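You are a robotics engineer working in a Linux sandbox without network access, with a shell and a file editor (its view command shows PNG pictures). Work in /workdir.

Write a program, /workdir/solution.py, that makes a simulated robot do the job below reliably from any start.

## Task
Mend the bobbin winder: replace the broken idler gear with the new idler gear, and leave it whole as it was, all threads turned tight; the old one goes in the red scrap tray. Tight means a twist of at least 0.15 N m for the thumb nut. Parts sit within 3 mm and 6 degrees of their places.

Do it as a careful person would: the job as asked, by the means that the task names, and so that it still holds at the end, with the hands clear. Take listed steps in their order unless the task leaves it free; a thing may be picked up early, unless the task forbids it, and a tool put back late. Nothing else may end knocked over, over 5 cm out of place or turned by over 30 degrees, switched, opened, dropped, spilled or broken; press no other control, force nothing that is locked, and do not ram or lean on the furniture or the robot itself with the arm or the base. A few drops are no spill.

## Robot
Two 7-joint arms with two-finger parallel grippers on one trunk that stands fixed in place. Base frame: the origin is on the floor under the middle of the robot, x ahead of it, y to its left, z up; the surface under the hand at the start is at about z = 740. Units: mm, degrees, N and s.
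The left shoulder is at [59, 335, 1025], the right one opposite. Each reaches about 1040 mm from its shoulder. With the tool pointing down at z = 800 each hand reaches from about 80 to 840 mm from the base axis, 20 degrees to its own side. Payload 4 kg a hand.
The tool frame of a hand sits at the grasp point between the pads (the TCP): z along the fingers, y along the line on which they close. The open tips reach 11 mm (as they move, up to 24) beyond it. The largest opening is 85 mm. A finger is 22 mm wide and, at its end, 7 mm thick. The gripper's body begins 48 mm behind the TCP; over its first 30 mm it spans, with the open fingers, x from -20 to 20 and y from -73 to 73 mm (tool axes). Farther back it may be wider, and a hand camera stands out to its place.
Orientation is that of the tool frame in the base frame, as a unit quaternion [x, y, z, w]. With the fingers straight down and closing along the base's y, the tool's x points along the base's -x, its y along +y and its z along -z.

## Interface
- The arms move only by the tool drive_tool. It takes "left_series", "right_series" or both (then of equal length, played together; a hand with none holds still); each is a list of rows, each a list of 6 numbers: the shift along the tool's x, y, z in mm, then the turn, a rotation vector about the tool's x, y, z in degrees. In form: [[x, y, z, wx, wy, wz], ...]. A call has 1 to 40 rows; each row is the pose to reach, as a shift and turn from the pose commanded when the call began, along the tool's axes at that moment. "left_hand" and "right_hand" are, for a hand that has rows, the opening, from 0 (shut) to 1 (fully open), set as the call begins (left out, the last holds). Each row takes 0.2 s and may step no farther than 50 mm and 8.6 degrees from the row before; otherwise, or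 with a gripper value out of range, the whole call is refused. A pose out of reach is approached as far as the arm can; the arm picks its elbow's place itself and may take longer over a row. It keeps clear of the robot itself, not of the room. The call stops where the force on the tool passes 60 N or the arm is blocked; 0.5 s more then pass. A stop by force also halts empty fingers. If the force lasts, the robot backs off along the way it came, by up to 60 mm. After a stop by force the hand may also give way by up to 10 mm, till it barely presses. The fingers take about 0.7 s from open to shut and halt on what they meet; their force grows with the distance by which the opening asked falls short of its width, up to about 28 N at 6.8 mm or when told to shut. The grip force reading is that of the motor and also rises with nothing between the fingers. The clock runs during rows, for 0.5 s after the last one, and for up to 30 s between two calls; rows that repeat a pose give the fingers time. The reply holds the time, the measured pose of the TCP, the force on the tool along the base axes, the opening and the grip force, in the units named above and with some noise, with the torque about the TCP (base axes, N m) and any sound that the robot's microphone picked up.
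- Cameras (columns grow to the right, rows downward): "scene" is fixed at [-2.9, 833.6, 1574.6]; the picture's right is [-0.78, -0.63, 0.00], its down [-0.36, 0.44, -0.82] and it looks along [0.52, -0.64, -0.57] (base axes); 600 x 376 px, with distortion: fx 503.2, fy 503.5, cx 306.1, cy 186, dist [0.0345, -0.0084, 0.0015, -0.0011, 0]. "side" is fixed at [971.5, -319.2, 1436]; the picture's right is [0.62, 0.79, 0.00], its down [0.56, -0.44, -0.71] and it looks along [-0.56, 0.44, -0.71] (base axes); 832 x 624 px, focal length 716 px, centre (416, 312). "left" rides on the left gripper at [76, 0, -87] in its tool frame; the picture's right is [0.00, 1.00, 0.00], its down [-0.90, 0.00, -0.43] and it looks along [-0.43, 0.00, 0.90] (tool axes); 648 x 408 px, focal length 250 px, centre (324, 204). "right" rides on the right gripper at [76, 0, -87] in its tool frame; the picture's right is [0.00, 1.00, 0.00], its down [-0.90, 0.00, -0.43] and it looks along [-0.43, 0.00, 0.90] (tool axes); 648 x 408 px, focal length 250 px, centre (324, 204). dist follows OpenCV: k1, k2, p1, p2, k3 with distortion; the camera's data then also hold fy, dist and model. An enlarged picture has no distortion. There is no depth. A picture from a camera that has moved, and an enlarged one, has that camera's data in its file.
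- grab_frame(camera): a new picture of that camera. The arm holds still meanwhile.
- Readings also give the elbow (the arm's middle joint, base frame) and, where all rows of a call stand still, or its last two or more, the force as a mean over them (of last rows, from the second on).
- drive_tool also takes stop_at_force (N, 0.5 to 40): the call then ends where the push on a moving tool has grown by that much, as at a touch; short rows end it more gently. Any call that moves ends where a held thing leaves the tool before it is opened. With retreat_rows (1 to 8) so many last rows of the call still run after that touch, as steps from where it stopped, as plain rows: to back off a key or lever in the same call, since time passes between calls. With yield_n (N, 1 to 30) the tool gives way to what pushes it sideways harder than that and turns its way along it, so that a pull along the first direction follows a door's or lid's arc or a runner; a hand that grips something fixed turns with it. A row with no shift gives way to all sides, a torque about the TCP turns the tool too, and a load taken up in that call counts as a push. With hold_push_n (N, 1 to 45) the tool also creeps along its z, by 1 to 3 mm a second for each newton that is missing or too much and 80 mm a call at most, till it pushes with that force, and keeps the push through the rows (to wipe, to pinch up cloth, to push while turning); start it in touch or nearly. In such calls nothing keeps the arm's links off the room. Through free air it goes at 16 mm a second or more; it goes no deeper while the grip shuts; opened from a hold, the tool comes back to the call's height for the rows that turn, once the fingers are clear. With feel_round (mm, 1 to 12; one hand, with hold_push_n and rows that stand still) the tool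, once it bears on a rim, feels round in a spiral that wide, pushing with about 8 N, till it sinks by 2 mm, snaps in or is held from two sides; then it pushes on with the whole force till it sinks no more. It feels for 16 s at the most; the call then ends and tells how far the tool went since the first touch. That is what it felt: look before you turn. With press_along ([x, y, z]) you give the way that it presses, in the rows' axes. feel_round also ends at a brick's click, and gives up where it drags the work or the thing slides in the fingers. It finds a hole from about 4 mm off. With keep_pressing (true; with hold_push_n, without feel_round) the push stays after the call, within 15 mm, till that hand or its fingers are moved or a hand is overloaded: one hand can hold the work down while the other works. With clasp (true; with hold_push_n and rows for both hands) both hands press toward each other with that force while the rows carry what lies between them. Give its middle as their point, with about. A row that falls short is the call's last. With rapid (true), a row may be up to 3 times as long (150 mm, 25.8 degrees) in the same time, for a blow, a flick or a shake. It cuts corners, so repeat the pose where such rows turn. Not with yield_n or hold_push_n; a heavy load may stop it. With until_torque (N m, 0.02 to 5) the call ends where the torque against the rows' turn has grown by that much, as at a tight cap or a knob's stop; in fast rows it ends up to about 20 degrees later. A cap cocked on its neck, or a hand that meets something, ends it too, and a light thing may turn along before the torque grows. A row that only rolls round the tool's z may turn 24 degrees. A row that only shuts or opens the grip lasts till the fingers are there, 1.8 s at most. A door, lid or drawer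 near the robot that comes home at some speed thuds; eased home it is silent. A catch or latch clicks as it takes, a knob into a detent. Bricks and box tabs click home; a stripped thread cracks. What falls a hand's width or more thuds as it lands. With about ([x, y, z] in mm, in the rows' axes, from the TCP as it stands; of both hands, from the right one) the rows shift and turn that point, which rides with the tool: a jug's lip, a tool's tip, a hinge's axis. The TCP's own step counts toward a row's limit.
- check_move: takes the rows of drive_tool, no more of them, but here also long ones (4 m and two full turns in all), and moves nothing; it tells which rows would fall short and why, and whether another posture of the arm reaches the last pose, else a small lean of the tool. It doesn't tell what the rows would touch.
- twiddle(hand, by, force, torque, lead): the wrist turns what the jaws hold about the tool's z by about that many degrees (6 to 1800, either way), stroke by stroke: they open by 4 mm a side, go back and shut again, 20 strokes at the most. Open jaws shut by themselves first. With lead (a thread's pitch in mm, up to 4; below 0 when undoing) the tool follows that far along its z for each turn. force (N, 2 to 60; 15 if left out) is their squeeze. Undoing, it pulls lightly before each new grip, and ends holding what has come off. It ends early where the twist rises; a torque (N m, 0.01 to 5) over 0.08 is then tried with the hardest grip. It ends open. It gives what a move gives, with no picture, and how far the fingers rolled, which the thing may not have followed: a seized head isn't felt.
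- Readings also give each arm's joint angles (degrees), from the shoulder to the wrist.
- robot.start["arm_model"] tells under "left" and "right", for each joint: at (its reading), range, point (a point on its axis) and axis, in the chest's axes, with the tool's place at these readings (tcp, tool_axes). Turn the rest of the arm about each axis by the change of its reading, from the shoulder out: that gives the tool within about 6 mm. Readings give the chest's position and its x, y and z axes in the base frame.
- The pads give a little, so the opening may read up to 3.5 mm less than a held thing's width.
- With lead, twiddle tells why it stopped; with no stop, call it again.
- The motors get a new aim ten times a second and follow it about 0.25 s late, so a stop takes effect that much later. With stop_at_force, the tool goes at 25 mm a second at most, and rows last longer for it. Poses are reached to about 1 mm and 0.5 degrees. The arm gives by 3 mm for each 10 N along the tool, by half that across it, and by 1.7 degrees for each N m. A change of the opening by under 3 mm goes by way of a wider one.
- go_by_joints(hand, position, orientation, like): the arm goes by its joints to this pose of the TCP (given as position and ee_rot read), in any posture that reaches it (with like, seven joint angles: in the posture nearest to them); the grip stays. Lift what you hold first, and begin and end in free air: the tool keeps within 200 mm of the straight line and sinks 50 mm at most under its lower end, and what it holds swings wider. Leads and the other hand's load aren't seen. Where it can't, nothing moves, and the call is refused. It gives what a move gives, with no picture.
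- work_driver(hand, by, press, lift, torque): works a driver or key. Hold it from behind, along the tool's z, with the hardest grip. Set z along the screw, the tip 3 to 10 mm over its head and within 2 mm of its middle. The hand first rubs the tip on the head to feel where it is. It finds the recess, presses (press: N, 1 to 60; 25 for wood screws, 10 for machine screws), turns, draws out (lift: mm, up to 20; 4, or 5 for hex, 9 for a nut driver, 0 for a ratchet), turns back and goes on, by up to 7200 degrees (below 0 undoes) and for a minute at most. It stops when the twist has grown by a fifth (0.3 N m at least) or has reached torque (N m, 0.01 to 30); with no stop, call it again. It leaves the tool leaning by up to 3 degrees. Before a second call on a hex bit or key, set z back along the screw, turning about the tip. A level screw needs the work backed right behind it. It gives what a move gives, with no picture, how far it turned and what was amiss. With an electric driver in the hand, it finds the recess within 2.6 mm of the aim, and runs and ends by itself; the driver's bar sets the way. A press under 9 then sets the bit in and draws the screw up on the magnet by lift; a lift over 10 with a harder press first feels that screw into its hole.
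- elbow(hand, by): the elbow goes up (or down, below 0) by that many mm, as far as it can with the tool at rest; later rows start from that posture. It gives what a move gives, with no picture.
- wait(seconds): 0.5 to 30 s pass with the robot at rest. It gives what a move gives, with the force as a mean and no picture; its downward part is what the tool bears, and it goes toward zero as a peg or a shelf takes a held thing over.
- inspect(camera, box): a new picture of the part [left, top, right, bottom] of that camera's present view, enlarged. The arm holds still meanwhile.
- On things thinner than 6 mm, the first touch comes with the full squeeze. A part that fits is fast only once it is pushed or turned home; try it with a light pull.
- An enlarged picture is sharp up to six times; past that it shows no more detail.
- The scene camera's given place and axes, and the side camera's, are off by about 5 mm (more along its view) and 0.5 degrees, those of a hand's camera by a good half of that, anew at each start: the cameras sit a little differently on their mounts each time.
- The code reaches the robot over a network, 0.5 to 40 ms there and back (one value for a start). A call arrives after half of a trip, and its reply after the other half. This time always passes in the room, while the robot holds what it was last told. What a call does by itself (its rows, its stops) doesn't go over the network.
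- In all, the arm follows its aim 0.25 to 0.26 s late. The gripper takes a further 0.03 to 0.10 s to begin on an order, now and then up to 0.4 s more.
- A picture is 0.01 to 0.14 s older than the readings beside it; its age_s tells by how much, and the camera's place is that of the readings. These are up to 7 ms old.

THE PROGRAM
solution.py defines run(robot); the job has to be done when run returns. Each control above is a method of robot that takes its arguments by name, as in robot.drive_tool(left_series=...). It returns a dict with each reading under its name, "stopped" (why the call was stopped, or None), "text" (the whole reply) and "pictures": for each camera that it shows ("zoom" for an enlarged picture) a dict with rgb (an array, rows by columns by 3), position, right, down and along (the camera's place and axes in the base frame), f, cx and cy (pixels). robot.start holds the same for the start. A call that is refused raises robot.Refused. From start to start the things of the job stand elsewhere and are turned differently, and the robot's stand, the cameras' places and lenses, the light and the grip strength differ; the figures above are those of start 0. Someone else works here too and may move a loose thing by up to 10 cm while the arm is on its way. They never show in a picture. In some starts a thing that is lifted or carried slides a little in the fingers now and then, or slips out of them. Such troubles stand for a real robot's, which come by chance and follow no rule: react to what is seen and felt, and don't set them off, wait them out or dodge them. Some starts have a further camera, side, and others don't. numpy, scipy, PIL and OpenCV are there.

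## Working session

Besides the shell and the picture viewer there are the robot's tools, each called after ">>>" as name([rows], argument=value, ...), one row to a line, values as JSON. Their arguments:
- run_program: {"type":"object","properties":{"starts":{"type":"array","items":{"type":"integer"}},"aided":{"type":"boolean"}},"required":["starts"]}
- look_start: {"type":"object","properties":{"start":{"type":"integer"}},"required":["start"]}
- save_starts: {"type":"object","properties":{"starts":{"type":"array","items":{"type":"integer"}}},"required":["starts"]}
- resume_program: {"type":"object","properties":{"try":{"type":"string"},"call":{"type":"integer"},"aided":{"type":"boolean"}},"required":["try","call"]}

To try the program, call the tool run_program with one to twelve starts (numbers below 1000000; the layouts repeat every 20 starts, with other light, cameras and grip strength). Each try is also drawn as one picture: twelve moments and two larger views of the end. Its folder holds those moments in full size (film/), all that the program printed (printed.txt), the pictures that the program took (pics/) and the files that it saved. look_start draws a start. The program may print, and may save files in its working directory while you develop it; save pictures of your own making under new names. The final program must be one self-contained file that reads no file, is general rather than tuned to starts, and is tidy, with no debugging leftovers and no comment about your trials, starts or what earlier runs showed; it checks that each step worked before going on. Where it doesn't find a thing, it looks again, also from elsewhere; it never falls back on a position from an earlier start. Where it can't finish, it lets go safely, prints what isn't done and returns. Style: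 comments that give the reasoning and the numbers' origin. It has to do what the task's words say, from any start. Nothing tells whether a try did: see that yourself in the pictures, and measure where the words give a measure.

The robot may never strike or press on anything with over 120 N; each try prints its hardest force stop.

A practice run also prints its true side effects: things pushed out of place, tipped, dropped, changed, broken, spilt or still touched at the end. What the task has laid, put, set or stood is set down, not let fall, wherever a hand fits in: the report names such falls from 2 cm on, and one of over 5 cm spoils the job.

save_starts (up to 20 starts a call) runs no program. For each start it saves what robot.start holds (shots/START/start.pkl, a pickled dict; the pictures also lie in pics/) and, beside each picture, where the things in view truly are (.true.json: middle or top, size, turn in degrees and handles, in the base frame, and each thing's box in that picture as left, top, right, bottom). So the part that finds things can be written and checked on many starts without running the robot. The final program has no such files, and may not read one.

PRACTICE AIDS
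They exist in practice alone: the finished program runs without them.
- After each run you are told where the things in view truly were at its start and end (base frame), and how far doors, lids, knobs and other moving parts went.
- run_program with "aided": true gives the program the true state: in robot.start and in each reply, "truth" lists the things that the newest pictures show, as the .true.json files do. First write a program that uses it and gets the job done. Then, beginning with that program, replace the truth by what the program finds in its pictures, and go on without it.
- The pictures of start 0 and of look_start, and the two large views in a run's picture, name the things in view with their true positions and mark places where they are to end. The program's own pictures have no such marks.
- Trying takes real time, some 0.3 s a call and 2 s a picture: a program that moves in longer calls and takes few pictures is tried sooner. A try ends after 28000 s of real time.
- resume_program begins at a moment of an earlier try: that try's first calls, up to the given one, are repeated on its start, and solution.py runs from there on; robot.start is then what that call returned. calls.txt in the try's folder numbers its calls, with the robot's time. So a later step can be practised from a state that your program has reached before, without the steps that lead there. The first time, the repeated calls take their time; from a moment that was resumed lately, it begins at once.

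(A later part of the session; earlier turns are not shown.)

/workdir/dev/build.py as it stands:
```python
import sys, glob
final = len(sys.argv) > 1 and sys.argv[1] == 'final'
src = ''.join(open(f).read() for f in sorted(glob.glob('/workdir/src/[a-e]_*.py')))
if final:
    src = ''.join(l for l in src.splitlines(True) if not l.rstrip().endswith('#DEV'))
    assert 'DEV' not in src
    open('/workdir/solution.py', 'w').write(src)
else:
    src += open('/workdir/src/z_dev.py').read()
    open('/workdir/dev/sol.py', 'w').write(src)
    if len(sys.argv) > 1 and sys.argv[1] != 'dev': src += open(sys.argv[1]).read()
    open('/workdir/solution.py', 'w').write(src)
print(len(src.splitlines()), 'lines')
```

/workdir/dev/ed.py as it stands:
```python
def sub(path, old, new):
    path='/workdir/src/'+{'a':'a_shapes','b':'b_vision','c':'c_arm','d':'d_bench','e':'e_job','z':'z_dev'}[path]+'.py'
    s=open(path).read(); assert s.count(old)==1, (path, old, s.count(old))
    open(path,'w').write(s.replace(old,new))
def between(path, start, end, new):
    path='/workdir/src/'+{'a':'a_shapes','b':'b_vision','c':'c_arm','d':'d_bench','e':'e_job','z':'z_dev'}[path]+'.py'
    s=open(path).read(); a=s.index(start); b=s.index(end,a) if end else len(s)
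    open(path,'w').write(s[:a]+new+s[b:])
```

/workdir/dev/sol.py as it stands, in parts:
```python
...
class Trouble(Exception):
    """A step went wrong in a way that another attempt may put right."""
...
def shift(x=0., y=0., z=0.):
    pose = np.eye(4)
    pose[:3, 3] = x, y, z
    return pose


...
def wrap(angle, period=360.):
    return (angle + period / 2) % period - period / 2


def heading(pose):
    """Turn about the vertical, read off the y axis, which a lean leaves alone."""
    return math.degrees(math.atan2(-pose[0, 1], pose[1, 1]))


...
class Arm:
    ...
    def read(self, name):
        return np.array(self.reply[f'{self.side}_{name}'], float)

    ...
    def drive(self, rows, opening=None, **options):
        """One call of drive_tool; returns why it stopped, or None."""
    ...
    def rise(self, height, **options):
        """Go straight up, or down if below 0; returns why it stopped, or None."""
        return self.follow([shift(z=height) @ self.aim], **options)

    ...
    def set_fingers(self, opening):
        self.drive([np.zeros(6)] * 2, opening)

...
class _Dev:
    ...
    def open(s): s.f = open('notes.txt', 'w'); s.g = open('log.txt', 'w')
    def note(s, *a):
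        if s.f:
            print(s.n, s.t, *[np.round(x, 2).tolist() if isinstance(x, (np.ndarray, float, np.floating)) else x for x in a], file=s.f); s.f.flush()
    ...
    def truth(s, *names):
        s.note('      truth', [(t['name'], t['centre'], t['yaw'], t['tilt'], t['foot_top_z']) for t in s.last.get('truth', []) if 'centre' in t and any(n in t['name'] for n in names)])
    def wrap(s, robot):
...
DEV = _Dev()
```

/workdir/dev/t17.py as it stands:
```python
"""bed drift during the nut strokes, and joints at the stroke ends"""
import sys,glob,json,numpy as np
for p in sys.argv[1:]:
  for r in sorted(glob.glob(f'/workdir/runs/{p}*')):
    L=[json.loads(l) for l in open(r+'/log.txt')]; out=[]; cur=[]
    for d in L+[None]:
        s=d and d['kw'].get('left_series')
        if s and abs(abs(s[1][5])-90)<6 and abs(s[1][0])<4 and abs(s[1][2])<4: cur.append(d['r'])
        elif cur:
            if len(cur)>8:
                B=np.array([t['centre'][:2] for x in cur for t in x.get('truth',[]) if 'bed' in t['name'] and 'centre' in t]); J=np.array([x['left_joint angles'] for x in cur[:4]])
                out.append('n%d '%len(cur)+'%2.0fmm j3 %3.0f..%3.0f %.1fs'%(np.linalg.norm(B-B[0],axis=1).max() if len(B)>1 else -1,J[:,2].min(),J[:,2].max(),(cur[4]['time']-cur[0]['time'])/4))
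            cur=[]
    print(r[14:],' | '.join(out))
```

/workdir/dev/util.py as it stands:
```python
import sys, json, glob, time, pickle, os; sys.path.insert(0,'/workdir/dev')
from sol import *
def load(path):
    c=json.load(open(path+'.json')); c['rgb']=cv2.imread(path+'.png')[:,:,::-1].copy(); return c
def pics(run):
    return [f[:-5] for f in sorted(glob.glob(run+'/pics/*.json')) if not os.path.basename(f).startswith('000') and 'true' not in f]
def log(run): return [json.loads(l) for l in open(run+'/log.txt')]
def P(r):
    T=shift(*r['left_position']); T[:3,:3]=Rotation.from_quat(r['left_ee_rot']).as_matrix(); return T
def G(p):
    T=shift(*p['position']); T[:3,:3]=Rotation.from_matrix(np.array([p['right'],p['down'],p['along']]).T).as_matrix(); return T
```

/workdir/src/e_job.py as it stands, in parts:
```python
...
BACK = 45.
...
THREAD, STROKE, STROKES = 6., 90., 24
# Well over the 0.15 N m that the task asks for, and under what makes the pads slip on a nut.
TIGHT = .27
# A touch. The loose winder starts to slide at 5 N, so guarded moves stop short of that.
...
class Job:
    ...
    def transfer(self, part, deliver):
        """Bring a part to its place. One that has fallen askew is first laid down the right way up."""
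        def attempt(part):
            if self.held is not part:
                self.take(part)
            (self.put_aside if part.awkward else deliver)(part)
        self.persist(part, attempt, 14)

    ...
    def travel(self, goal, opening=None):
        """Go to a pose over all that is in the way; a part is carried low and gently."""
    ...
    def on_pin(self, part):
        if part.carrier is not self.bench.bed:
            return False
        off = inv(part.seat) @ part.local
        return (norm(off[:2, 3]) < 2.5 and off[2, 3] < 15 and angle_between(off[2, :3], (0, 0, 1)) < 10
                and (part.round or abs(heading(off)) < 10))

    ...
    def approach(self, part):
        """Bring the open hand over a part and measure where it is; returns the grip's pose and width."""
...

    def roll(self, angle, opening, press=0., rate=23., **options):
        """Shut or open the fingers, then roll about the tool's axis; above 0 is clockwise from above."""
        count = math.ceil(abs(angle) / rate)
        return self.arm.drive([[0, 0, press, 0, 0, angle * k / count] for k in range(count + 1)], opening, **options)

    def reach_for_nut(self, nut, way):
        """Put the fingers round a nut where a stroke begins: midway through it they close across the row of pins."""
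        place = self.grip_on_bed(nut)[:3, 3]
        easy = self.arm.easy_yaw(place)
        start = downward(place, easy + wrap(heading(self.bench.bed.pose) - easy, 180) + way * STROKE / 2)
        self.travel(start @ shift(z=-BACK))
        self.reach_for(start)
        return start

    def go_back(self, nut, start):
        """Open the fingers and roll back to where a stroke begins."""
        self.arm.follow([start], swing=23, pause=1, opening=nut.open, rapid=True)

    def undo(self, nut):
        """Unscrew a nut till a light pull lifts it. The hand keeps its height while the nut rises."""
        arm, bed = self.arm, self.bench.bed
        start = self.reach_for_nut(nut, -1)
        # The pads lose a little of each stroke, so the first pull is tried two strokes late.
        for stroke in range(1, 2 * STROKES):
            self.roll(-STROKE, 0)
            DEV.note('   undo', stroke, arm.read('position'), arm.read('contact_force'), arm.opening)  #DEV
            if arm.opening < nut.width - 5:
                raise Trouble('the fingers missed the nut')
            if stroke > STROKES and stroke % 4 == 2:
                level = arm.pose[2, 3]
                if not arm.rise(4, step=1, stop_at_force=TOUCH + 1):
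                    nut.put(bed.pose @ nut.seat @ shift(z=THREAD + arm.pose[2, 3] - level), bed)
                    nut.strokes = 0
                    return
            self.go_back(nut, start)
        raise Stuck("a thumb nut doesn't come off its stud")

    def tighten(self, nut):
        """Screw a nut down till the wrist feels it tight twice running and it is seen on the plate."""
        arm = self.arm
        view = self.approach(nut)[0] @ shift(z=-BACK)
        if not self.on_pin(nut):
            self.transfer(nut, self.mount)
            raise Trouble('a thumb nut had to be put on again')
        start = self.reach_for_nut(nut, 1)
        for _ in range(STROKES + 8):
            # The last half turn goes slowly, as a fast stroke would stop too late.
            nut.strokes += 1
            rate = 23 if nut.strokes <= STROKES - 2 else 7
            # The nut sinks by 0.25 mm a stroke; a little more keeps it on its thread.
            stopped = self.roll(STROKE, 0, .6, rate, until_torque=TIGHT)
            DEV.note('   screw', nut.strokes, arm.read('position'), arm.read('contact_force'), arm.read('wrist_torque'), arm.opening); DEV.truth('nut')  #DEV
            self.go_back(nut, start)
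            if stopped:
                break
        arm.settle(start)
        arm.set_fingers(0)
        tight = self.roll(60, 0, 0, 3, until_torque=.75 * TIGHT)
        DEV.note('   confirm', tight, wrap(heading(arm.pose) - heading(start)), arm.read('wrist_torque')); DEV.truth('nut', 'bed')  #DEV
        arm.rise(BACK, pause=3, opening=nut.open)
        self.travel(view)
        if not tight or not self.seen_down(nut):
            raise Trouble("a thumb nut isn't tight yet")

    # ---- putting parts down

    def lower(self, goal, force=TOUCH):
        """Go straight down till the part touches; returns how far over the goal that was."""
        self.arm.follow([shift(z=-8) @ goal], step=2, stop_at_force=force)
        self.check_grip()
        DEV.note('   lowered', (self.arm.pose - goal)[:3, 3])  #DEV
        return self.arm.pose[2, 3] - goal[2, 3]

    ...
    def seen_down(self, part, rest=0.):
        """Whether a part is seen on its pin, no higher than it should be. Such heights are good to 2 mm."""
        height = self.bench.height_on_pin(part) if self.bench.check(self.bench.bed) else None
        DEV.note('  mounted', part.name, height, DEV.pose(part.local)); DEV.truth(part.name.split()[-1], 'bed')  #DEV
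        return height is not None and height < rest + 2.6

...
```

>>> run_program(starts=[166,156,171,172], aided=true)

```text
start 166: the program ran to its end; ended at 765 s after 441 calls; force stops 0; side effects: none; picture: runs/026_start166/film.png
truly, at the start (base frame, mm): bobbin winder bed middle [446.0, 79.0, 773.0], turned -92.0 degrees; drive gear middle [447.0, 114.0, 784.0], turned -92.0 degrees; spindle gear middle [444.0, 36.0, 787.0], turned -92.0 degrees; idler gear middle [450.0, 221.0, 751.0], turned -2.0 degrees; bridge plate middle [446.0, 80.0, 790.0], turned -92.0 degrees; thumb nut middle [449.0, 156.0, 802.0], turned -92.0 degrees; thumb nut middle [443.0, 4.0, 802.0], turned -92.0 degrees; crank middle [431.0, 114.0, 820.0], turned -92.0 degrees; broken idler gear middle [446.0, 66.0, 773.0], turned -92.0 degrees; red scrap tray top [553.0, -162.0, 744.0], turned 78.0 degrees; scrap tray middle [553.0, -162.0, 748.0], turned -102.0 degrees; spares dish middle [470.0, 320.0, 748.0], turned -97.0 degrees; bobbin winder leaflet middle [749.0, 97.0, 873.0], turned -82.0 degrees
truly, at the end (base frame, mm): bobbin winder bed middle [445.0, 82.0, 773.0], turned -93.0 degrees; drive gear middle [447.0, 117.0, 784.0], turned -93.0 degrees; spindle gear middle [443.0, 39.0, 787.0], turned -93.0 degrees; idler gear middle [444.0, 69.0, 773.0], turned -3.0 degrees; bridge plate middle [445.0, 83.0, 790.0], turned -93.0 degrees; thumb nut middle [449.0, 159.0, 802.0], turned -150.0 degrees; thumb nut middle [442.0, 7.0, 802.0], turned 63.0 degrees; crank middle [431.0, 118.0, 820.0], turned -93.0 degrees; broken idler gear middle [553.0, -163.0, 755.0], turned -90.0 degrees; red scrap tray top [553.0, -162.0, 744.0], turned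 78.0 degrees; spares dish middle [470.0, 320.0, 748.0], turned -97.0 degrees; bobbin winder leaflet middle [749.0, 97.0, 873.0], turned -82.0 degrees; scrap tray middle [553.0, -162.0, 748.0], turned -102.0 degrees
the crank has slid in the fingers; going on from there
the thumb nut needs a new grip; going on from there
the crank needs a new grip; going on from there
The bobbin winder is mended.

start 156: the program ran to its end; ended at 716 s after 409 calls; force stops 0; side effects: none; picture: runs/026_start156/film.png
truly, at the start (base frame, mm): bobbin winder bed middle [484.0, 196.0, 773.0], turned -98.0 degrees; drive gear middle [489.0, 231.0, 784.0], turned -98.0 degrees; spindle gear middle [478.0, 153.0, 787.0], turned -98.0 degrees; idler gear middle [478.0, 355.0, 751.0], turned -78.0 degrees; bridge plate middle [484.0, 197.0, 790.0], turned -98.0 degrees; thumb nut middle [494.0, 272.0, 802.0], turned -98.0 degrees; thumb nut middle [474.0, 122.0, 802.0], turned -98.0 degrees; crank middle [472.0, 233.0, 820.0], turned -98.0 degrees; broken idler gear middle [482.0, 183.0, 773.0], turned -98.0 degrees; red scrap tray top [573.0, -12.0, 744.0], turned 69.0 degrees; spares dish middle [533.0, 427.0, 748.0], turned -79.0 degrees; scrap tray middle [573.0, -12.0, 748.0], turned -111.0 degrees; bobbin winder leaflet middle [793.0, 189.0, 873.0], turned -79.0 degrees
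truly, at the end (base frame, mm): bobbin winder bed middle [483.0, 199.0, 773.0], turned -98.0 degrees; drive gear middle [488.0, 234.0, 784.0], turned -98.0 degrees; spindle gear middle [477.0, 156.0, 787.0], turned -98.0 degrees; idler gear middle [481.0, 186.0, 773.0], turned -46.0 degrees; bridge plate middle [482.0, 200.0, 790.0], turned -98.0 degrees; thumb nut middle [494.0, 275.0, 802.0], turned -171.0 degrees; thumb nut middle [473.0, 124.0, 802.0], turned 85.0 degrees; crank middle [471.0, 236.0, 820.0], turned -98.0 degrees; broken idler gear middle [573.0, -13.0, 755.0], turned -90.0 degrees; red scrap tray top [573.0, -12.0, 744.0], turned 69.0 degrees; spares dish middle [533.0, 427.0, 748.0], turned -79.0 degrees; bobbin winder leaflet middle [793.0, 189.0, 873.0], turned -79.0 degrees; scrap tray middle [573.0, -12.0, 748.0], turned -111.0 degrees
The bobbin winder is mended.

start 171: the program ran to its end; ended at 720 s after 408 calls; force stops 0; side effects: none; picture: runs/026_start171/film.png
truly, at the start (base frame, mm): bobbin winder bed middle [659.0, 59.0, 773.0], turned -102.0 degrees; drive gear middle [666.0, 94.0, 784.0], turned -102.0 degrees; spindle gear middle [650.0, 17.0, 787.0], turned -102.0 degrees; idler gear middle [508.0, 85.0, 751.0], turned 151.0 degrees; bridge plate middle [659.0, 60.0, 790.0], turned -102.0 degrees; thumb nut middle [674.0, 135.0, 802.0], turned -102.0 degrees; thumb nut middle [643.0, -14.0, 802.0], turned -102.0 degrees; crank middle [649.0, 97.0, 820.0], turned -102.0 degrees; broken idler gear middle [656.0, 47.0, 773.0], turned -102.0 degrees; red scrap tray top [447.0, -92.0, 744.0], turned -42.0 degrees; spares dish middle [583.0, 279.0, 748.0], turned -72.0 degrees; scrap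 tray middle [447.0, -92.0, 748.0], turned 138.0 degrees; bobbin winder leaflet middle [852.0, 60.0, 873.0], turned -92.0 degrees
truly, at the end (base frame, mm): bobbin winder bed middle [657.0, 60.0, 773.0], turned -102.0 degrees; drive gear middle [664.0, 94.0, 784.0], turned -101.0 degrees; spindle gear middle [648.0, 18.0, 787.0], turned -102.0 degrees; idler gear middle [654.0, 47.0, 773.0], turned 143.0 degrees; bridge plate middle [658.0, 62.0, 790.0], turned -102.0 degrees; thumb nut middle [673.0, 135.0, 802.0], turned 154.0 degrees; thumb nut middle [641.0, -14.0, 802.0], turned 35.0 degrees; crank middle [648.0, 97.0, 820.0], turned -101.0 degrees; broken idler gear middle [446.0, -94.0, 755.0], turned -90.0 degrees; red scrap tray top [447.0, -92.0, 744.0], turned -42.0 degrees; bobbin winder leaflet middle [852.0, 60.0, 873.0], turned -92.0 degrees; spares dish middle [583.0, 279.0, 748.0], turned -72.0 degrees; scrap tray middle [447.0, -92.0, 748.0], turned 138.0 degrees
The bobbin winder is mended.

start 172: the program ran to its end; ended at 725 s after 414 calls; force stops 0; side effects: none; picture: runs/026_start172/film.png
truly, at the start (base frame, mm): bobbin winder bed middle [364.0, 108.0, 773.0], turned -55.0 degrees; drive gear middle [344.0, 137.0, 784.0], turned -55.0 degrees; spindle gear middle [388.0, 73.0, 787.0], turned -55.0 degrees; idler gear middle [367.0, 509.0, 751.0], turned 64.0 degrees; bridge plate middle [363.0, 109.0, 790.0], turned -55.0 degrees; thumb nut middle [320.0, 171.0, 802.0], turned -55.0 degrees; thumb nut middle [407.0, 46.0, 802.0], turned -55.0 degrees; crank middle [330.0, 127.0, 820.0], turned -55.0 degrees; broken idler gear middle [371.0, 97.0, 773.0], turned -55.0 degrees; red scrap tray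 top [476.0, -74.0, 744.0], turned 89.0 degrees; scrap tray middle [476.0, -74.0, 748.0], turned -91.0 degrees; spares dish middle [397.0, 410.0, 748.0], turned -90.0 degrees; bobbin winder leaflet middle [690.0, 189.0, 873.0], turned -98.0 degrees
truly, at the end (base frame, mm): bobbin winder bed middle [362.0, 111.0, 773.0], turned -56.0 degrees; drive gear middle [342.0, 141.0, 784.0], turned -55.0 degrees; spindle gear middle [386.0, 76.0, 787.0], turned -56.0 degrees; idler gear middle [369.0, 101.0, 773.0], turned 73.0 degrees; bridge plate middle [361.0, 113.0, 790.0], turned -56.0 degrees; thumb nut middle [318.0, 175.0, 802.0], turned -171.0 degrees; thumb nut middle [404.0, 49.0, 802.0], turned 89.0 degrees; crank middle [328.0, 131.0, 820.0], turned -56.0 degrees; broken idler gear middle [474.0, -75.0, 755.0], turned -61.0 degrees; red scrap tray top [476.0, -74.0, 744.0], turned 89.0 degrees; scrap tray middle [476.0, -74.0, 748.0], turned -91.0 degrees; spares dish middle [397.0, 410.0, 748.0], turned -90.0 degrees; bobbin winder leaflet middle [690.0, 189.0, 873.0], turned -98.0 degrees
The bobbin winder is mended.
```

```bash
cd /workdir; python3 dev/t17.py 026; grep -h "confirm\|TROUBLE\|mounted" runs/026*/notes.txt | sed 's/stopped in row \([0-9]*\).*measured one/row\1/' | cut -c1-130; grep -h " screw " runs/026_start156/notes.txt | cut -c1-120 | head -28; python3 dev/ev.py 026
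```

```text
026_start156 n51  0mm j3 -68.. -4 2.2s | n51  1mm j3 -60..  4 2.1s | n49  2mm j3 -74..-13 2.2s | n49  0mm j3  -5.. 60 2.2s
026_start166 n51  0mm j3 -31.. 35 2.1s | n51  1mm j3 -45.. 21 2.1s | n49  3mm j3 -75..-14 2.0s | n49  1mm j3 -16.. 50 2.0s
026_start171 n51  1mm j3 -63.. -0 2.1s | n51  1mm j3 -46.. 17 2.2s | n49  0mm j3 -62..  2 2.2s | n49  1mm j3 -25.. 39 2.2s
026_start172 n51  0mm j3 -70.. -7 2.1s | n51  0mm j3 -66.. -3 2.1s | n49  4mm j3 -63.. -0 2.0s | n49  1mm j3 -46.. 20 2.1s
214 385.6   mounted new gear -0.46 (12.6 0.0 21.5 | 0.2 t0.0)
228 405.2   mounted bridge plate -0.27 (-0.9 -0.7 45.7 | 0.1 t0.0)
247 426.8   mounted thumb nut 5.46 (-76.7 0.1 59.5 | -0.2 t0.0)
306 549.6    confirm row5 -6.38 [0.04, -0.03, -0.1]
310 553.1   mounted thumb nut -0.16 (-76.8 0.1 53.8 | 0.1 t0.0)
326 570.8   mounted thumb nut 5.72 (74.8 0.1 59.7 | 0.3 t0.0)
385 688.2    confirm row3 -0.51 [0.17, -0.19, -0.16]
389 691.6   mounted thumb nut -0.29 (74.8 0.0 53.7 | 1.9 t0.0)
408 712.9   mounted crank -0.13 (-35.3 -0.1 55.9 | -0.6 t0.0)
32 40.9 TROUBLE the crank has slid in the fingers
213 367.4   mounted new gear -1.36 (13.0 -0.1 20.6 | 0.0 t0.0)
230 389.4   mounted bridge plate -0.75 (-0.6 -0.2 45.2 | -0.0 t0.0)
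246 411.7 TROUBLE the thumb nut needs a new grip
265 441.2   mounted thumb nut 5.3 (-76.8 0.0 59.3 | -1.9 t0.0)
322 561.7    confirm row4 -3.22 [-0.14, 0.13, 0.02]
326 565.9   mounted thumb nut -0.95 (-76.8 0.1 53.1 | 1.2 t0.0)
342 583.6   mounted thumb nut 5.07 (75.2 -0.0 59.1 | -1.5 t0.0)
400 702.2    confirm row4 -3.21 [-0.02, 0.08, -0.16]
404 706.5   mounted thumb nut -0.96 (75.2 0.1 53.0 | -0.2 t0.0)
420 730.1 TROUBLE the crank needs a new grip
440 762.6   mounted crank -0.73 (-34.3 0.1 55.3 | 0.3 t0.0)
213 376.2   mounted new gear -0.1 (12.3 0.3 21.9 | 1.1 t0.0)
230 400.2   mounted bridge plate -0.05 (-1.4 0.2 46.0 | 0.2 t0.0)
247 419.8   mounted thumb nut 5.54 (-76.7 0.0 59.5 | 0.0 t0.0)
306 547.7    confirm row3 -0.08 [0.06, -0.16, 0.01]
310 551.1   mounted thumb nut -0.53 (-76.8 0.1 53.5 | -0.6 t0.0)
327 569.8   mounted thumb nut 5.44 (74.9 0.1 59.4 | 0.7 t0.0)
386 692.9    confirm row3 -1.36 [-0.17, 0.07, -0.1]
390 696.4   mounted thumb nut -0.71 (74.9 0.1 53.3 | 0.1 t0.0)
407 717.5   mounted crank -0.48 (-34.6 -0.2 55.5 | 1.7 t0.0)
219 392.4   mounted new gear -0.13 (12.8 0.6 21.9 | -0.2 t0.0)
239 418.3   mounted bridge plate 0.06 (-1.2 1.1 46.1 | -0.1 t0.0)
254 436.1   mounted thumb nut 5.63 (-76.5 0.0 59.6 | 0.3 t0.0)
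311 551.5    confirm row4 -3.46 [0.01, 0.05, -0.12]
315 554.9   mounted thumb nut -0.61 (-76.7 0.0 53.4 | -0.5 t0.0)
333 574.4   mounted thumb nut 5.5 (75.0 0.0 59.5 | -0.2 t0.0)
391 694.8    confirm row8 -13.18 [0.03, 0.08, -0.19]
395 698.5   mounted thumb nut -0.73 (75.1 -0.0 53.3 | -0.4 t0.0)
413 722.6   mounted crank -0.61 (-35.1 0.2 55.4 | -0.1 t0.0)
253 434.4    screw 1 [491.6, 272.8, 825.0] [-0.2, -0.8, 0.2] [0.04, -0.02, 0.01] 23.7
255 438.5    screw 2 [492.6, 273.3, 823.7] [-4.2, -3.2, -1.0] [0.07, 0.02, -0.04] 23.6
257 443.4    screw 3 [491.8, 272.9, 826.2] [-3.4, -0.7, 3.6] [0.03, 0.01, 0.01] 23.7
259 448.2    screw 4 [491.5, 272.6, 824.5] [-3.6, -2.0, -0.2] [0.02, -0.03, -0.02] 23.3
261 452.7    screw 5 [491.4, 272.5, 824.9] [-5.2, -1.3, 2.6] [0.03, 0.03, 0.03] 23.5
263 457.2    screw 6 [493.1, 273.8, 823.9] [-2.8, 1.4, 0.1] [0.11, -0.02, 0.0] 23.8
265 461.3    screw 7 [492.7, 273.7, 825.6] [0.7, 0.7, 3.4] [0.09, -0.02, 0.0] 23.8
267 465.3    screw 8 [492.1, 273.2, 825.9] [-3.3, 0.3, 3.8] [0.08, -0.04, 0.01] 23.4
269 469.9    screw 9 [492.6, 273.3, 825.4] [-1.3, 3.4, 5.2] [0.14, 0.0, -0.02] 23.2
271 474.2    screw 10 [491.7, 273.1, 823.8] [-2.2, 2.4, 2.5] [0.08, 0.02, 0.06] 22.7
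273 478.1    screw 11 [491.7, 272.8, 824.5] [-5.2, 0.8, 1.6] [0.1, -0.06, 0.0] 22.0
275 482.7    screw 12 [491.7, 273.2, 825.1] [-3.2, 0.3, 2.4] [0.09, -0.07, 0.01] 21.9
277 487.2    screw 13 [492.0, 273.2, 824.5] [-4.3, 0.7, 1.5] [0.09, -0.1, 0.01] 22.1
279 491.4    screw 14 [491.2, 272.9, 824.6] [-3.3, -0.1, 4.0] [0.08, -0.1, 0.02] 21.8
281 495.9    screw 15 [492.2, 273.1, 825.0] [-3.7, 1.5, 0.6] [0.08, -0.05, 0.05] 22.1
283 500.5    screw 16 [492.5, 273.5, 825.3] [-4.3, 2.4, 2.6] [0.03, -0.08, 0.03] 21.9
285 505.1    screw 17 [492.9, 273.9, 824.6] [-4.7, 0.7, -0.1] [0.07, -0.09, 0.01] 21.9
287 509.6    screw 18 [491.8, 273.1, 825.0] [-5.3, 1.3, 3.2] [0.13, 0.0, 0.02] 22.1
289 514.5    screw 19 [493.0, 273.7, 824.7] [-3.1, 3.7, 0.6] [0.07, -0.05, 0.02] 22.1
291 519.0    screw 20 [493.2, 274.1, 824.9] [-1.7, 2.1, 1.5] [0.16, -0.1, 0.03] 22.1
293 523.4    screw 21 [492.4, 273.6, 825.1] [-3.5, 1.8, 3.4] [0.11, -0.01, 0.0] 21.7
295 528.2    screw 22 [492.1, 273.3, 824.9] [-3.0, 3.6, 1.0] [0.07, -0.08, 0.05] 22.0
297 534.1    screw 23 [491.3, 273.3, 825.5] [-3.8, 0.6, 4.0] [-0.02, -0.07, 0.01] 21.9
299 540.2    screw 24 [491.6, 273.4, 824.8] [-2.7, 3.1, 1.1] [-0.1, -0.03, 0.12] 22.1
301 544.3    screw 25 [495.0, 272.1, 825.7] [0.3, 0.9, 0.9] [0.05, -0.06, -0.11] 22.0
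334 580.1    screw 1 [472.9, 124.2, 825.9] [1.8, 2.2, -0.2] [-0.09, 0.14, 0.02] 22.0
336 584.5    screw 2 [472.6, 124.2, 825.2] [1.1, 0.2, 0.1] [0.05, -0.06, 0.01] 22.2
338 588.8    screw 3 [473.2, 124.6, 824.5] [2.9, -1.7, 0.6] [0.08, 0.03, -0.01] 22.3
== 026_start156
  32 51.5 IN HAND drive gear [ 0.4 -0.6  8.6] tilt 0 0
  32 51.5 IN HAND bridge plate [ 0.3 -1.5  8.7] tilt 0 0
  33 53.0 IN HAND drive gear [-0.9 -0.1 13.7] tilt 0 0
  161 312.4 IN HAND spindle gear [-0.2 -0.8  3.7] tilt 0 0
  178 333.6 IN HAND bobbin winder bed [ 0.4 -0.3 39.1] tilt 0 0
  178 333.6 IN HAND drive gear [-0.5 -0.2 39.1] tilt 0 0
  178 333.6 IN HAND spindle gear [ 0.5 -0.3 39.2] tilt 0 0
  178 333.6 IN HAND broken idler gear [ 0.4 -0.3 39.1] tilt 0 0
  192 354.1 IN HAND bobbin winder bed [-0.8  1.6 34.2] tilt 0 0
  192 354.1 IN HAND drive gear [-0.8  1.6 34.2] tilt 0 0
  192 354.1 IN HAND spindle gear [-0.8  1.6 34.2] tilt 0 0
  197 362.4 IN HAND scrap tray [  1.    1.1 -18.3] tilt 0 0
  211 383.5 IN HAND bobbin winder bed [  0.6   0.2 -19.1] tilt 0 0
  211 383.5 IN HAND spindle gear [  0.6   0.2 -19.1] tilt 0 0
  220 393.5 IN HAND spares dish [ 0.6 -1.3 13.3] tilt 0 0
  221 397.2 IN HAND spares dish [-234.3  -20.3   68.8] tilt 0 0
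== 026_start166
  29 34.9 IN HAND drive gear [0.4 0.9 8.8] tilt 0 0
  29 34.9 IN HAND bridge plate [0.4 0.9 8.8] tilt 0 0
  30 36.4 IN HAND drive gear [-0.6 -1.4 13.5] tilt 0 0
  31 40.9 IN HAND crank [-1.  -1.1  1.4] tilt 0 35
  160 291.8 IN HAND spindle gear [-0.9  0.5  4.3] tilt 0 0
  176 312.2 IN HAND bobbin winder bed [-0.6 -0.3 37.2] tilt 0 0
  176 312.2 IN HAND drive gear [-0.6 -0.3 37.2] tilt 0 0
  176 312.2 IN HAND spindle gear [-0.6 -0.3 37.2] tilt 0 0
  176 312.2 IN HAND broken idler gear [-0.6 -0.3 37.2] tilt 0 0
  191 335.8 IN HAND bobbin winder bed [ 0.2  0.9 63.4] tilt 0 0
  191 335.8 IN HAND drive gear [ 0.2  0.9 63.4] tilt 0 0
  191 335.8 IN HAND spindle gear [ 0.2  0.9 63.4] tilt 0 0
  196 344.2 IN HAND scrap tray [ -0.3   0.4 -17.8] tilt 0 0
  210 365.3 IN HAND bobbin winder bed [ -0.5  -0.5 -20.4] tilt 0 0
  210 365.3 IN HAND spindle gear [ -0.4  -0.5 -20.3] tilt 0 0
  221 376.8 IN HAND spares dish [ 0.6 -0.5 12.1] tilt 0 0
  222 380.6 IN HAND spares dish [-241.2  -17.1   67.7] tilt 0 0
== 026_start171
  30 34.7 IN HAND drive gear [0.2 0.7 7.9] tilt 0 0
  31 36.2 IN HAND drive gear [-0.5 -1.3 13.1] tilt 0 0
  176 322.6 IN HAND bobbin winder bed [ 0.9  0.3 38.1] tilt 0 0
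  176 322.6 IN HAND drive gear [ 0.9  0.3 38.1] tilt 0 0
  176 322.6 IN HAND spindle gear [ 0.9  0.3 38.1] tilt 0 0
  176 322.6 IN HAND broken idler gear [ 0.9  0.3 38.1] tilt 0 0
  191 346.5 IN HAND bobbin winder bed [-0.1 -0.9 62.5] tilt 0 0
  191 346.5 IN HAND drive gear [-0.  -0.9 62.4] tilt 0 0
  191 346.5 IN HAND spindle gear [-0.  -0.9 62.5] tilt 0 0
  196 354.9 IN HAND scrap tray [ -1.2   1.5 -17.6] tilt 0 0
  210 373.9 IN HAND bobbin winder bed [  0.3   0.2 -20.1] tilt 0 0
  210 373.9 IN HAND spindle gear [  0.2   0.3 -20.3] tilt 0 0
  219 384.2 IN HAND spares dish [ 5.3  0.2 10.5] tilt 0 0
  220 388.1 IN HAND spares dish [-152.2  116.2  145.5] tilt 0 0
== 026_start172
  31 51.3 IN HAND drive gear [ 0.8 -0.3  7.5] tilt 0 0
  31 51.3 IN HAND bridge plate [ 0.6 -1.8  7.4] tilt 0 0
  32 52.9 IN HAND drive gear [-0.9  0.9 13.8] tilt 0 0
  35 36 62.3 DROP crank [282.   0. 770.] [284.   4. 757.] yaw -55.0 -52.0 tilt 32 32 tcp [272.  -8. 823.]
  178 330.1 IN HAND bobbin winder bed [ 0.1  1.2 37.7] tilt 0 0
  178 330.1 IN HAND drive gear [ 0.1  1.2 37.7] tilt 0 0
  178 330.1 IN HAND spindle gear [ 0.1  1.2 37.7] tilt 0 0
  178 330.1 IN HAND broken idler gear [ 0.1  1.2 37.7] tilt 0 0
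  183 339.4 IN HAND spares dish [ -0.5  -1.8 -25.7] tilt 0 0
  193 354.4 IN HAND bobbin winder bed [ 0.4  0.2 61.1] tilt 0 0
  193 354.4 IN HAND drive gear [ 0.4  0.1 61.1] tilt 0 0
  193 354.4 IN HAND spindle gear [ 0.4  0.2 61.1] tilt 0 0
  198 362.7 IN HAND scrap tray [  0.2   0.8 -17. ] tilt 0 0
  215 387.4 IN HAND bobbin winder bed [ 0.1  0.4 -7.1] tilt 0 0
  215 387.4 IN HAND spindle gear [ 0.   0.4 -7.2] tilt 0 0
  216 390.0 IN HAND bobbin winder bed [  0.2   0.3 -12.9] tilt 0 0
  216 390.0 IN HAND spindle gear [  0.2   0.3 -12.9] tilt 0 0
  228 403.0 IN HAND spares dish [ 1.2 -0.3 11.7] tilt 0 0
  229 407.4 IN HAND spares dish [-225.2 -202.9   68.7] tilt 0 0
  236 415.9 IN HAND bobbin winder bed [ -0.9   0.8 -10.1] tilt 0 0
  236 415.9 IN HAND drive gear [ -2.3   1.3 -10.1] tilt 0 0
  236 415.9 IN HAND idler gear [ -0.9   0.7 -10.1] tilt 0 0
  391 694.8 IN HAND spindle gear [-5.8  5.9  0.1] tilt 0 0
```

```bash
cd /workdir; cat > dev/t20.py <<'E'
"""the end of each tightening: tool heading, torque, the nut's true turn against the bed"""
import sys; sys.path.insert(0,'/workdir/dev')
from util import *
for p in sys.argv[1:]:
  for run in sorted(glob.glob(f'/workdir/runs/{p}*')):
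    L=log(run)
    for i,d in enumerate(L):
        if abs(d['kw'].get('until_torque',0)-.2025)<1e-3 or d['kw'].get('until_torque') and L[i+1]['kw'].get('left_series',[0,[0]*6])[1][2]<-30:
            out=[]
            for e in L[i-8:i+2]:
                r=e['r']
                if 'left_position' not in r: continue
                T=r.get('truth',[]); nut=[t for t in T if 'nut' in t['name'] and norm(np.array(t['centre'][:2])-r['left_position'][:2])<10]; bed=[t for t in T if 'bed' in t['name']]
                if nut and bed and (e['kw'].get('until_torque') or e is L[i+1] or e is L[i-1]): out.append('%s h%.0f n%.0f T%.2f'%('STOP' if r['stopped'] else '',heading(P(r)),wrap(nut[0]['yaw']-bed[0]['yaw']),r['left_wrist_torque'][2]))
            print(run[-8:],' |'.join(out))
E
python3 dev/t20.py 026 023 019
```

```text
start156  h38 n-67 T0.12 |STOP h121 n-74 T-0.11 | h127 n-74 T-0.06 |STOP h121 n-73 T-0.10 | h122 n-73 T0.00
start156  h37 n-67 T0.04 | h37 n-157 T0.06 |STOP h106 n-179 T-0.14 | h128 n-179 T0.05 |STOP h127 n-177 T-0.16 | h127 n-177 T0.00
start166  h43 n68 T0.03 | h43 n-22 T0.03 |STOP h102 n-52 T-0.19 | h134 n-52 T0.16 |STOP h130 n-57 T0.02 | h130 n-57 T0.02
start166  h42 n-91 T0.04 | h43 n178 T0.06 |STOP h116 n162 T-0.09 | h133 n162 T0.17 |STOP h129 n156 T-0.16 | h130 n156 T-0.01
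start171  h33 n22 T0.02 | h33 n-68 T0.07 |STOP h89 n-101 T-0.18 | h123 n-101 T-0.01 |STOP h123 n-103 T0.01 | h123 n-103 T-0.01
start171  h33 n-112 T0.00 | h33 n157 T0.05 |STOP h101 n135 T-0.14 | h123 n135 T0.00 |STOP h122 n137 T-0.10 | h123 n137 T-0.02
start172  h80 n-21 T-0.01 | h81 n-112 T0.25 |STOP h166 n-117 T-0.11 | h170 n-116 T-0.19 |STOP h167 n-116 T-0.12 | h167 n-116 T-0.01
start172  h80 n-112 T0.01 | h80 n158 T0.10 |STOP h156 n144 T-0.12 | h170 n145 T-0.01 |STOP h157 n145 T-0.19 | h157 n145 T0.00
start165  h50 n27 T-0.03 | h51 n-153 T0.18 |STOP h-138 n-161 T-0.22 | h-130 n-161 T-0.12 |STOP h-138 n-161 T-0.19 | h-137 n-161 T0.02
start165  h34 n-124 T-0.04 | h35 n56 T0.05 |STOP h-170 n31 T-0.23 | h-145 n31 T-0.05 |STOP h-174 n28 T-0.15 | h-173 n28 T-0.02
start167  h74 n-48 T0.03 |STOP h-127 n-70 T-0.07 | h-106 n-69 T-0.03 |STOP h-128 n-70 T-0.23 | h-128 n-70 T-0.05
start167  h56 n68 T0.01 | h56 n-112 T0.06 |STOP h-157 n-144 T-0.09 | h-124 n-144 T0.17 |STOP h-125 n-148 T-0.07 | h-125 n-148 T0.03
start168  h50 n164 T-0.05 | h51 n-17 T0.05 |STOP h-141 n-31 T-0.03 | h-130 n-31 T-0.05 |STOP h-132 n-30 T-0.15 | h-131 n-30 T0.00
start168 STOP h-133 n-32 T-0.17 | h-129 n-32 T-0.06 |STOP h-132 n-31 T-0.28 | h-131 n-31 T0.00
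start168  h32 n-2 T0.04 | h32 n178 T0.07 |STOP h-166 n160 T-0.10 | h-147 n160 T-0.04 |STOP h-148 n162 T-0.02 | h-147 n162 T0.01
start169  h38 n-109 T-0.02 | h38 n71 T-0.01 |STOP h-176 n37 T-0.09 | h-141 n37 T0.12 |STOP h-143 n34 T-0.02 | h-143 n34 T-0.02
start169  h34 n111 T0.00 |STOP h-176 n81 T-0.12 | h-146 n81 T-0.01 |STOP h-152 n75 T-0.16 | h-152 n75 T0.04
start170  h63 n86 T0.03 | h63 n-93 T-0.01 |STOP h-138 n-114 T-0.19 | h-117 n-114 T-0.02 |STOP h-118 n-112 T-0.09 | h-118 n-111 T0.05
start170  h43 n-114 T0.02 |STOP h-159 n-136 T-0.15 | h-137 n-136 T-0.10 |STOP h-138 n-134 T-0.21 | h-138 n-134 T0.00
start107  h74 n-84 T0.15 |STOP h-114 n-97 T0.02 | h-106 n-97 T-0.07 |STOP h-108 n-97 T-0.23 | h-108 n-97 T0.02
start107  h55 n-113 T0.03 | h56 n67 T0.11 |STOP h-131 n61 T-0.22 | h-124 n61 T-0.02 |STOP h-131 n60 T-0.10 | h-131 n60 T-0.02
start109  h38 n-21 T0.02 | h38 n160 T0.05 |STOP h-162 n140 T-0.18 | h-141 n140 T-0.08 |STOP h-162 n139 T-0.15 | h-162 n139 T0.05
start109  h34 n30 T0.00 | h34 n-151 T0.11 |STOP h-158 n-166 T0.01 | h-146 n-166 T-0.05 |STOP h-152 n-166 T-0.23 | h-152 n-166 T0.00
start123  h54 n129 T0.08 |STOP h-134 n120 T-0.18 | h-126 n121 T-0.02 |STOP h-134 n121 T-0.15 | h-133 n121 T0.01
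start123  h35 n-98 T-0.01 | h35 n81 T0.08 |STOP h-160 n64 T-0.07 | h-144 n64 T0.02 |STOP h-146 n64 T-0.21 | h-145 n64 T-0.02
start136  h73 n102 T0.01 | h73 n-78 T0.05 |STOP h-129 n-100 T-0.21 | h-107 n-100 T-0.03 |STOP h-107 n-101 T-0.24 | h-107 n-101 T0.02
start136  h51 n-54 T0.01 | h51 n126 T0.07 |STOP h-156 n100 T-0.15 | h-128 n100 T0.11 |STOP h-129 n97 T-0.11 | h-129 n97 T0.01
```

```bash
cd /workdir; sed -n 295,308p runs/026_start156/calls.txt | cut -c1-200; cat > dev/x12.py <<'E'

def run(robot):
    def show(tag, r):
        T = r.get('truth', []); P = np.array(r['left_position'])
        nut = [t for t in T if 'nut' in t['name'] and norm(np.array(t['centre'][:2]) - P[:2]) < 10]; bed = [t for t in T if 'bed' in t['name']]
        M = np.eye(4); M[:3, :3] = Rotation.from_quat(r['left_ee_rot']).as_matrix()
        print(tag, 'h%.1f' % heading(M), 'nut', nut and nut[0]['yaw'], 'bed', bed and bed[0]['yaw'], 'T', r['left_wrist_torque'][2], 'o', r['left_opening'], 'g', r['left_grasp_force'], 'STOP' * bool(r['stopped']))
    Z = [0, 0, 0, 0, 0, 0]
    show('start', robot.start)
    show('shut', robot.drive_tool(left_series=[Z] * 3, left_hand=0))
    for k in range(12):
        r = robot.drive_tool(left_series=[[0, 0, 0, 0, 0, 4]] * 4, left_hand=0); show('on', r)
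        if r['left_wrist_torque'][2] > .45: break
    print(r['text'][-900:])
    for k in range(10):
        r = robot.drive_tool(left_series=[[0, 0, 0, 0, 0, -2]] * 4, left_hand=0); show('back', r)
E
python3 dev/build.py dev/x12.py
```

```text
295 528.2 s drive_tool
296 530.5 s drive_tool
297 534.1 s drive_tool
298 536.5 s drive_tool
299 540.2 s drive_tool
300 542.7 s drive_tool
301 544.3 s drive_tool
302 545.4 s drive_tool
303 546.2 s drive_tool
304 546.9 s drive_tool
305 548.2 s drive_tool
306 549.6 s drive_tool
307 551.4 s drive_tool
308 553.1 s drive_tool
1856 lines
```

>>> resume_program(try="026_start156", call=300, aided=true)

```text
start 156: the program ran to its end; ended at 574 s after 23 calls; force stops 0; side effects: winder nut0 is still touched; picture: runs/027_start156/film.png
truly, at the start (base frame, mm): bobbin winder bed middle [484.0, 196.0, 773.0], turned -98.0 degrees; drive gear middle [489.0, 231.0, 784.0], turned -98.0 degrees; spindle gear middle [478.0, 153.0, 787.0], turned -98.0 degrees; idler gear middle [478.0, 355.0, 751.0], turned -78.0 degrees; bridge plate middle [484.0, 197.0, 790.0], turned -98.0 degrees; thumb nut middle [494.0, 272.0, 802.0], turned -98.0 degrees; thumb nut middle [474.0, 122.0, 802.0], turned -98.0 degrees; crank middle [472.0, 233.0, 820.0], turned -98.0 degrees; broken idler gear middle [482.0, 183.0, 773.0], turned -98.0 degrees; red scrap tray top [573.0, -12.0, 744.0], turned 69.0 degrees; spares dish middle [533.0, 427.0, 748.0], turned -79.0 degrees; scrap tray middle [573.0, -12.0, 748.0], turned -111.0 degrees; bobbin winder leaflet middle [793.0, 189.0, 873.0], turned -79.0 degrees
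truly, at the end (base frame, mm): bobbin winder bed middle [483.0, 199.0, 773.0], turned -98.0 degrees; drive gear middle [488.0, 234.0, 784.0], turned -98.0 degrees; spindle gear middle [477.0, 156.0, 787.0], turned -98.0 degrees; idler gear middle [481.0, 186.0, 773.0], turned -46.0 degrees; bridge plate middle [482.0, 200.0, 790.0], turned -98.0 degrees; thumb nut middle [494.0, 275.0, 802.0], turned 168.0 degrees; thumb nut middle [474.0, 40.0, 748.0], turned 95.0 degrees; crank middle [602.0, 233.0, 757.0], turned -98.0 degrees; broken idler gear middle [573.0, -13.0, 755.0], turned -90.0 degrees; red scrap tray top [573.0, -12.0, 744.0], turned 69.0 degrees; spares dish middle [533.0, 427.0, 748.0], turned -79.0 degrees; bobbin winder leaflet middle [793.0, 189.0, 873.0], turned -79.0 degrees; scrap tray middle [573.0, -12.0, 748.0], turned -111.0 degrees
start h127.1 nut -165.0 bed -98.0 T 0.03 o 32.2 g 0.0 
shut h127.2 nut -165.0 bed -98.0 T 0.0 o 22.6 g 41.4 
on h123.7 nut -168.0 bed -98.0 T 0.09 o 22.6 g 40.9 
on h119.7 nut -172.0 bed -98.0 T 0.17 o 22.6 g 40.6 
on h115.7 nut -175.0 bed -98.0 T 0.13 o 22.6 g 41.2 
on h111.8 nut -179.0 bed -98.0 T 0.25 o 22.6 g 40.6 
on h107.6 nut 177.0 bed -98.0 T 0.3 o 22.6 g 40.6 
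on h104.0 nut 174.0 bed -98.0 T 0.36 o 22.6 g 40.7 
on h100.1 nut 171.0 bed -98.0 T 0.44 o 22.6 g 41.3 
on h96.1 nut 169.0 bed -98.0 T 0.41 o 22.9 g 40.7 
on h91.6 nut 169.0 bed -98.0 T 0.43 o 23.4 g 40.6 
on h87.8 nut 168.0 bed -98.0 T 0.31 o 23.7 g 41.3 
on h83.5 nut 168.0 bed -98.0 T 0.23 o 24.1 g 41.3 
on h79.7 nut 168.0 bed -98.0 T 0.21 o 24.1 g 41.0 
time: 560.2
left_position: [493.0, 271.7, 825.2]
left_ee_rot: [-0.641, 0.768, 0.002, 0.001]
left_contact_force: [-0.1, 3.7, -0.4]
left_mean force: [-0.58, 2.56, -0.06]
left_wrist_torque: [0.04, 0.08, 0.21]
left_opening: 24.1
left_grasp_force: 41.0
left_joint angles: [44.1, 45.1, 57.7, 107.3, -46.6, 55.1, 135.6]
left_elbow: [282.9, 126.7, 1318.5]
right_position: [329.8, -419.7, 1130.1]
right_ee_rot: [0.707, 0.707, 0.003, 0.0]
right_contact_force: [-0.3, 0.0, 0.0]
right_mean force: [-0.18, 0.2, 0.06]
right_wrist_torque: [-0.01, -0.01, 0.01]
right_opening: 85.2
right_grasp_force: 0.0
right_joint angles: [-28.9, -3.9, -9.0, 94.8, -0.9, 89.0, 109.9]
right_elbow: [27.4, -317.2, 1443.5]
left joints allow a turn about the tool's z of: [140.0, -330.0]
chest position: [-0.2, -0.1, 1024.6]
chest axes: [[1.0, 0.0, 0.0], [0.0, 1.0, -0.0001], [0.0, 0.0001, 1.0]]
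back h81.0 nut 168.0 bed -98.0 T -0.11 o 24.1 g 41.1 
back h82.9 nut 168.0 bed -98.0 T -0.02 o 24.1 g 40.5 
back h85.1 nut 168.0 bed -98.0 T 0.02 o 23.7 g 41.0 
back h87.2 nut 168.0 bed -98.0 T -0.07 o 23.7 g 40.8 
back h89.2 nut 168.0 bed -98.0 T -0.04 o 23.7 g 40.4 
back h91.1 nut 168.0 bed -98.0 T -0.02 o 23.1 g 40.8 
back h93.2 nut 168.0 bed -98.0 T -0.02 o 23.1 g 40.6 
back h95.3 nut 168.0 bed -98.0 T 0.02 o 22.6 g 40.9 
back h97.2 nut 168.0 bed -98.0 T 0.12 o 22.6 g 40.8 
back h99.2 nut 168.0 bed -98.0 T 0.06 o 22.4 g 40.5
```

```bash
cd /workdir; python3 - <<'E'
import glob,json,numpy as np
G={}
for r in sorted(glob.glob('runs/*/log.txt')):
    try: g=[json.loads(l)['r'] for l in open(r)]
    except Exception: continue
    f=[x['left_grasp_force'] for x in g if 'left_grasp_force' in x and 20<x['left_opening']<25 and x['left_grasp_force']>10]
    t=[x['left_wrist_torque'][2] for x in g if 'left_grasp_force' in x and x['left_opening']>30]
    if f: G[r.split('/')[1].split('start')[1]]=(round(float(np.median(f))),round(float(np.mean(t)),3),round(float(np.std(t)),3))
print(sorted(v[0] for v in G.values())); print(sorted(G.items(),key=lambda kv:kv[1])[:6],sorted(G.items(),key=lambda kv:kv[1])[-5:]); print('bias',min(v[1] for v in G.values()),max(v[1] for v in G.values()),'sd',np.median([v[2] for v in G.values()]))
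E
python3 - <<'E'
import sys; sys.path.insert(0,'/workdir/dev')
from ed import *
between('e','    def tighten(self, nut):','    # ---- putting parts down','''    def snug(self):
        """Turn a nut on in small steps, for one stroke at the most. True once it is tight.

        A moving wrist feels its own jerks too, so only the twist that lasts at rest is counted.
        """
        arm, twists = self.arm, []
        arm.set_fingers(0)
        for _ in range(round(STROKE / 4)):
            arm.drive([[0, 0, 0, 0, 0, 4]] * 2)
            twists.append(arm.read('wrist_torque')[2])
            DEV.note('   snug', heading(arm.pose), twists[-1], arm.opening, arm.read('contact_force')); DEV.truth('nut', 'bed')  #DEV
            # One reading scatters by 0.03 N m, so three are averaged.
            if sum(twists[-3:]) / 3 > TIGHT:
                return True
        return False

    def tighten(self, nut):
        """Screw a nut down till the wrist feels it tight and it is seen on the plate."""
        arm = self.arm
        view = self.approach(nut)[0] @ shift(z=-BACK)
        if not self.on_pin(nut):
            self.transfer(nut, self.mount)
            raise Trouble('a thumb nut had to be put on again')
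        start = self.reach_for_nut(nut, 1)
        while nut.strokes < STROKES:
            # The nut sinks by 0.25 mm a stroke; a little more keeps it on its thread.
            stopped = self.roll(STROKE, .6, until_torque=TIGHT)
            nut.strokes = STROKES if stopped else nut.strokes + 1
            DEV.note('   screw', nut.strokes, arm.read('position'), arm.read('contact_force'), arm.read('wrist_torque'), arm.opening)  #DEV
            self.go_back(nut, start)
        for _ in range(6):
            tight = self.snug()
            if tight:
                break
            self.go_back(nut, start)
        arm.rise(BACK, pause=3, opening=nut.open)
        DEV.note('   confirm', tight); DEV.truth('nut', 'bed')  #DEV
        self.travel(view)
        if not tight or not self.seen_down(nut):
            raise Trouble("a thumb nut isn't tight yet")

''')
between('e','    def roll(self, angle','    def reach_for_nut','''    def roll(self, angle, press=0., **options):
        """Shut the fingers, then roll about the tool's axis; above 0 is clockwise from above."""
        return self.arm.drive([[0, 0, press, 0, 0, angle * k / 4] for k in range(5)], 0, **options)

''')
sub('e','self.roll(-STROKE, 0)','self.roll(-STROKE)')
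sub('e','''# Well over the 0.15 N m that the task asks for, and under what makes the pads slip on a nut.
TIGHT = .27''','''# Well over the 0.15 N m that the task asks for, and under the 0.4 N m at which the pads slip on a nut.
TIGHT = .25''')
E
python3 dev/build.py
```

```text
[27, 27, 28, 28, 29, 29, 29, 29, 30, 30, 30, 31, 31, 31, 31, 32, 32, 32, 32, 32, 33, 33, 33, 33, 33, 34, 34, 35, 35, 35, 35, 35, 35, 35, 36, 36, 36, 36, 37, 37, 37, 37, 38, 38, 38, 38, 38, 38, 38, 38, 39, 39, 39, 39, 40, 40, 40, 40, 40, 40, 40, 40, 41, 41, 41, 42, 42, 42, 43, 43, 43, 43, 44, 45]
[('114', (27, 0.001, 0.017)), ('157', (27, 0.003, 0.021)), ('26', (28, -0.001, 0.017)), ('0', (28, 0.005, 0.02)), ('164', (29, -0.001, 0.019)), ('162', (29, 0.0, 0.019))] [('30', (43, -0.002, 0.019)), ('163', (43, -0.001, 0.021)), ('125', (43, 0.001, 0.021)), ('101', (44, -0.003, 0.021)), ('158', (45, 0.0, 0.02))]
bias -0.009 0.009 sd 0.02
1853 lines
```

```bash
cd /workdir; python3 - <<'E'
import sys; sys.path.insert(0,'/workdir/dev')
from ed import *
between('e','        while nut.strokes < STROKES:','        arm.rise(BACK, pause=3, opening=nut.open)','''        met = tight = False
        for _ in range(STROKES + 6):
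            nut.strokes += 1
            if met or nut.strokes > STROKES:
                met, tight = False, self.snug()
            else:
                # The nut sinks by 0.25 mm a stroke; a little more keeps it on its thread.
                met = self.roll(STROKE, .6, until_torque=1.2 * TIGHT)
                DEV.note('   screw', nut.strokes, arm.read('position'), arm.read('contact_force'), arm.read('wrist_torque'), arm.opening)  #DEV
            if tight:
                break
            self.go_back(nut, start)
''')
sub('e','''# Well over the 0.15 N m that the task asks for, and under the 0.4 N m at which the pads slip on a nut.
TIGHT = .25''','''# Well over the 0.15 N m that the task asks for, and under the 0.28 at which a weak grip slips on a nut.
TIGHT = .23''')
sub('e','One reading scatters by 0.03 N m','One reading scatters by 0.02 N m')
E
python3 dev/build.py; cat > dev/t20.py <<'E'
"""the end of each tightening: static twists, the nut's true turn, before and after letting go"""
import sys; sys.path.insert(0,'/workdir/dev')
from util import *
for p in sys.argv[1:]:
  for run in sorted(glob.glob(f'/workdir/runs/{p}*')):
    L=log(run); cur=[]
    def ny(r):
        T=r.get('truth',[]); nut=[t for t in T if 'nut' in t['name'] and norm(np.array(t['centre'][:2])-r['left_position'][:2])<10]; bed=[t for t in T if 'bed' in t['name']]
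        return (nut[0]['yaw'],bed[0]['yaw']) if nut and bed else None
    for d in L:
        s=d['kw'].get('left_series')
        if s and s[0]==2 and s[1]==[0,0,0,0,0,4]: cur.append(d['r'])
        elif cur:
            print(run[-8:],'grip %.0f'%cur[-1]['left_grasp_force'],len(cur),[r['left_wrist_torque'][2] for r in cur[-9:]],ny(cur[0]),ny(cur[-1]),ny(d['r'])); cur=[]
E
```

```text
1854 lines
```

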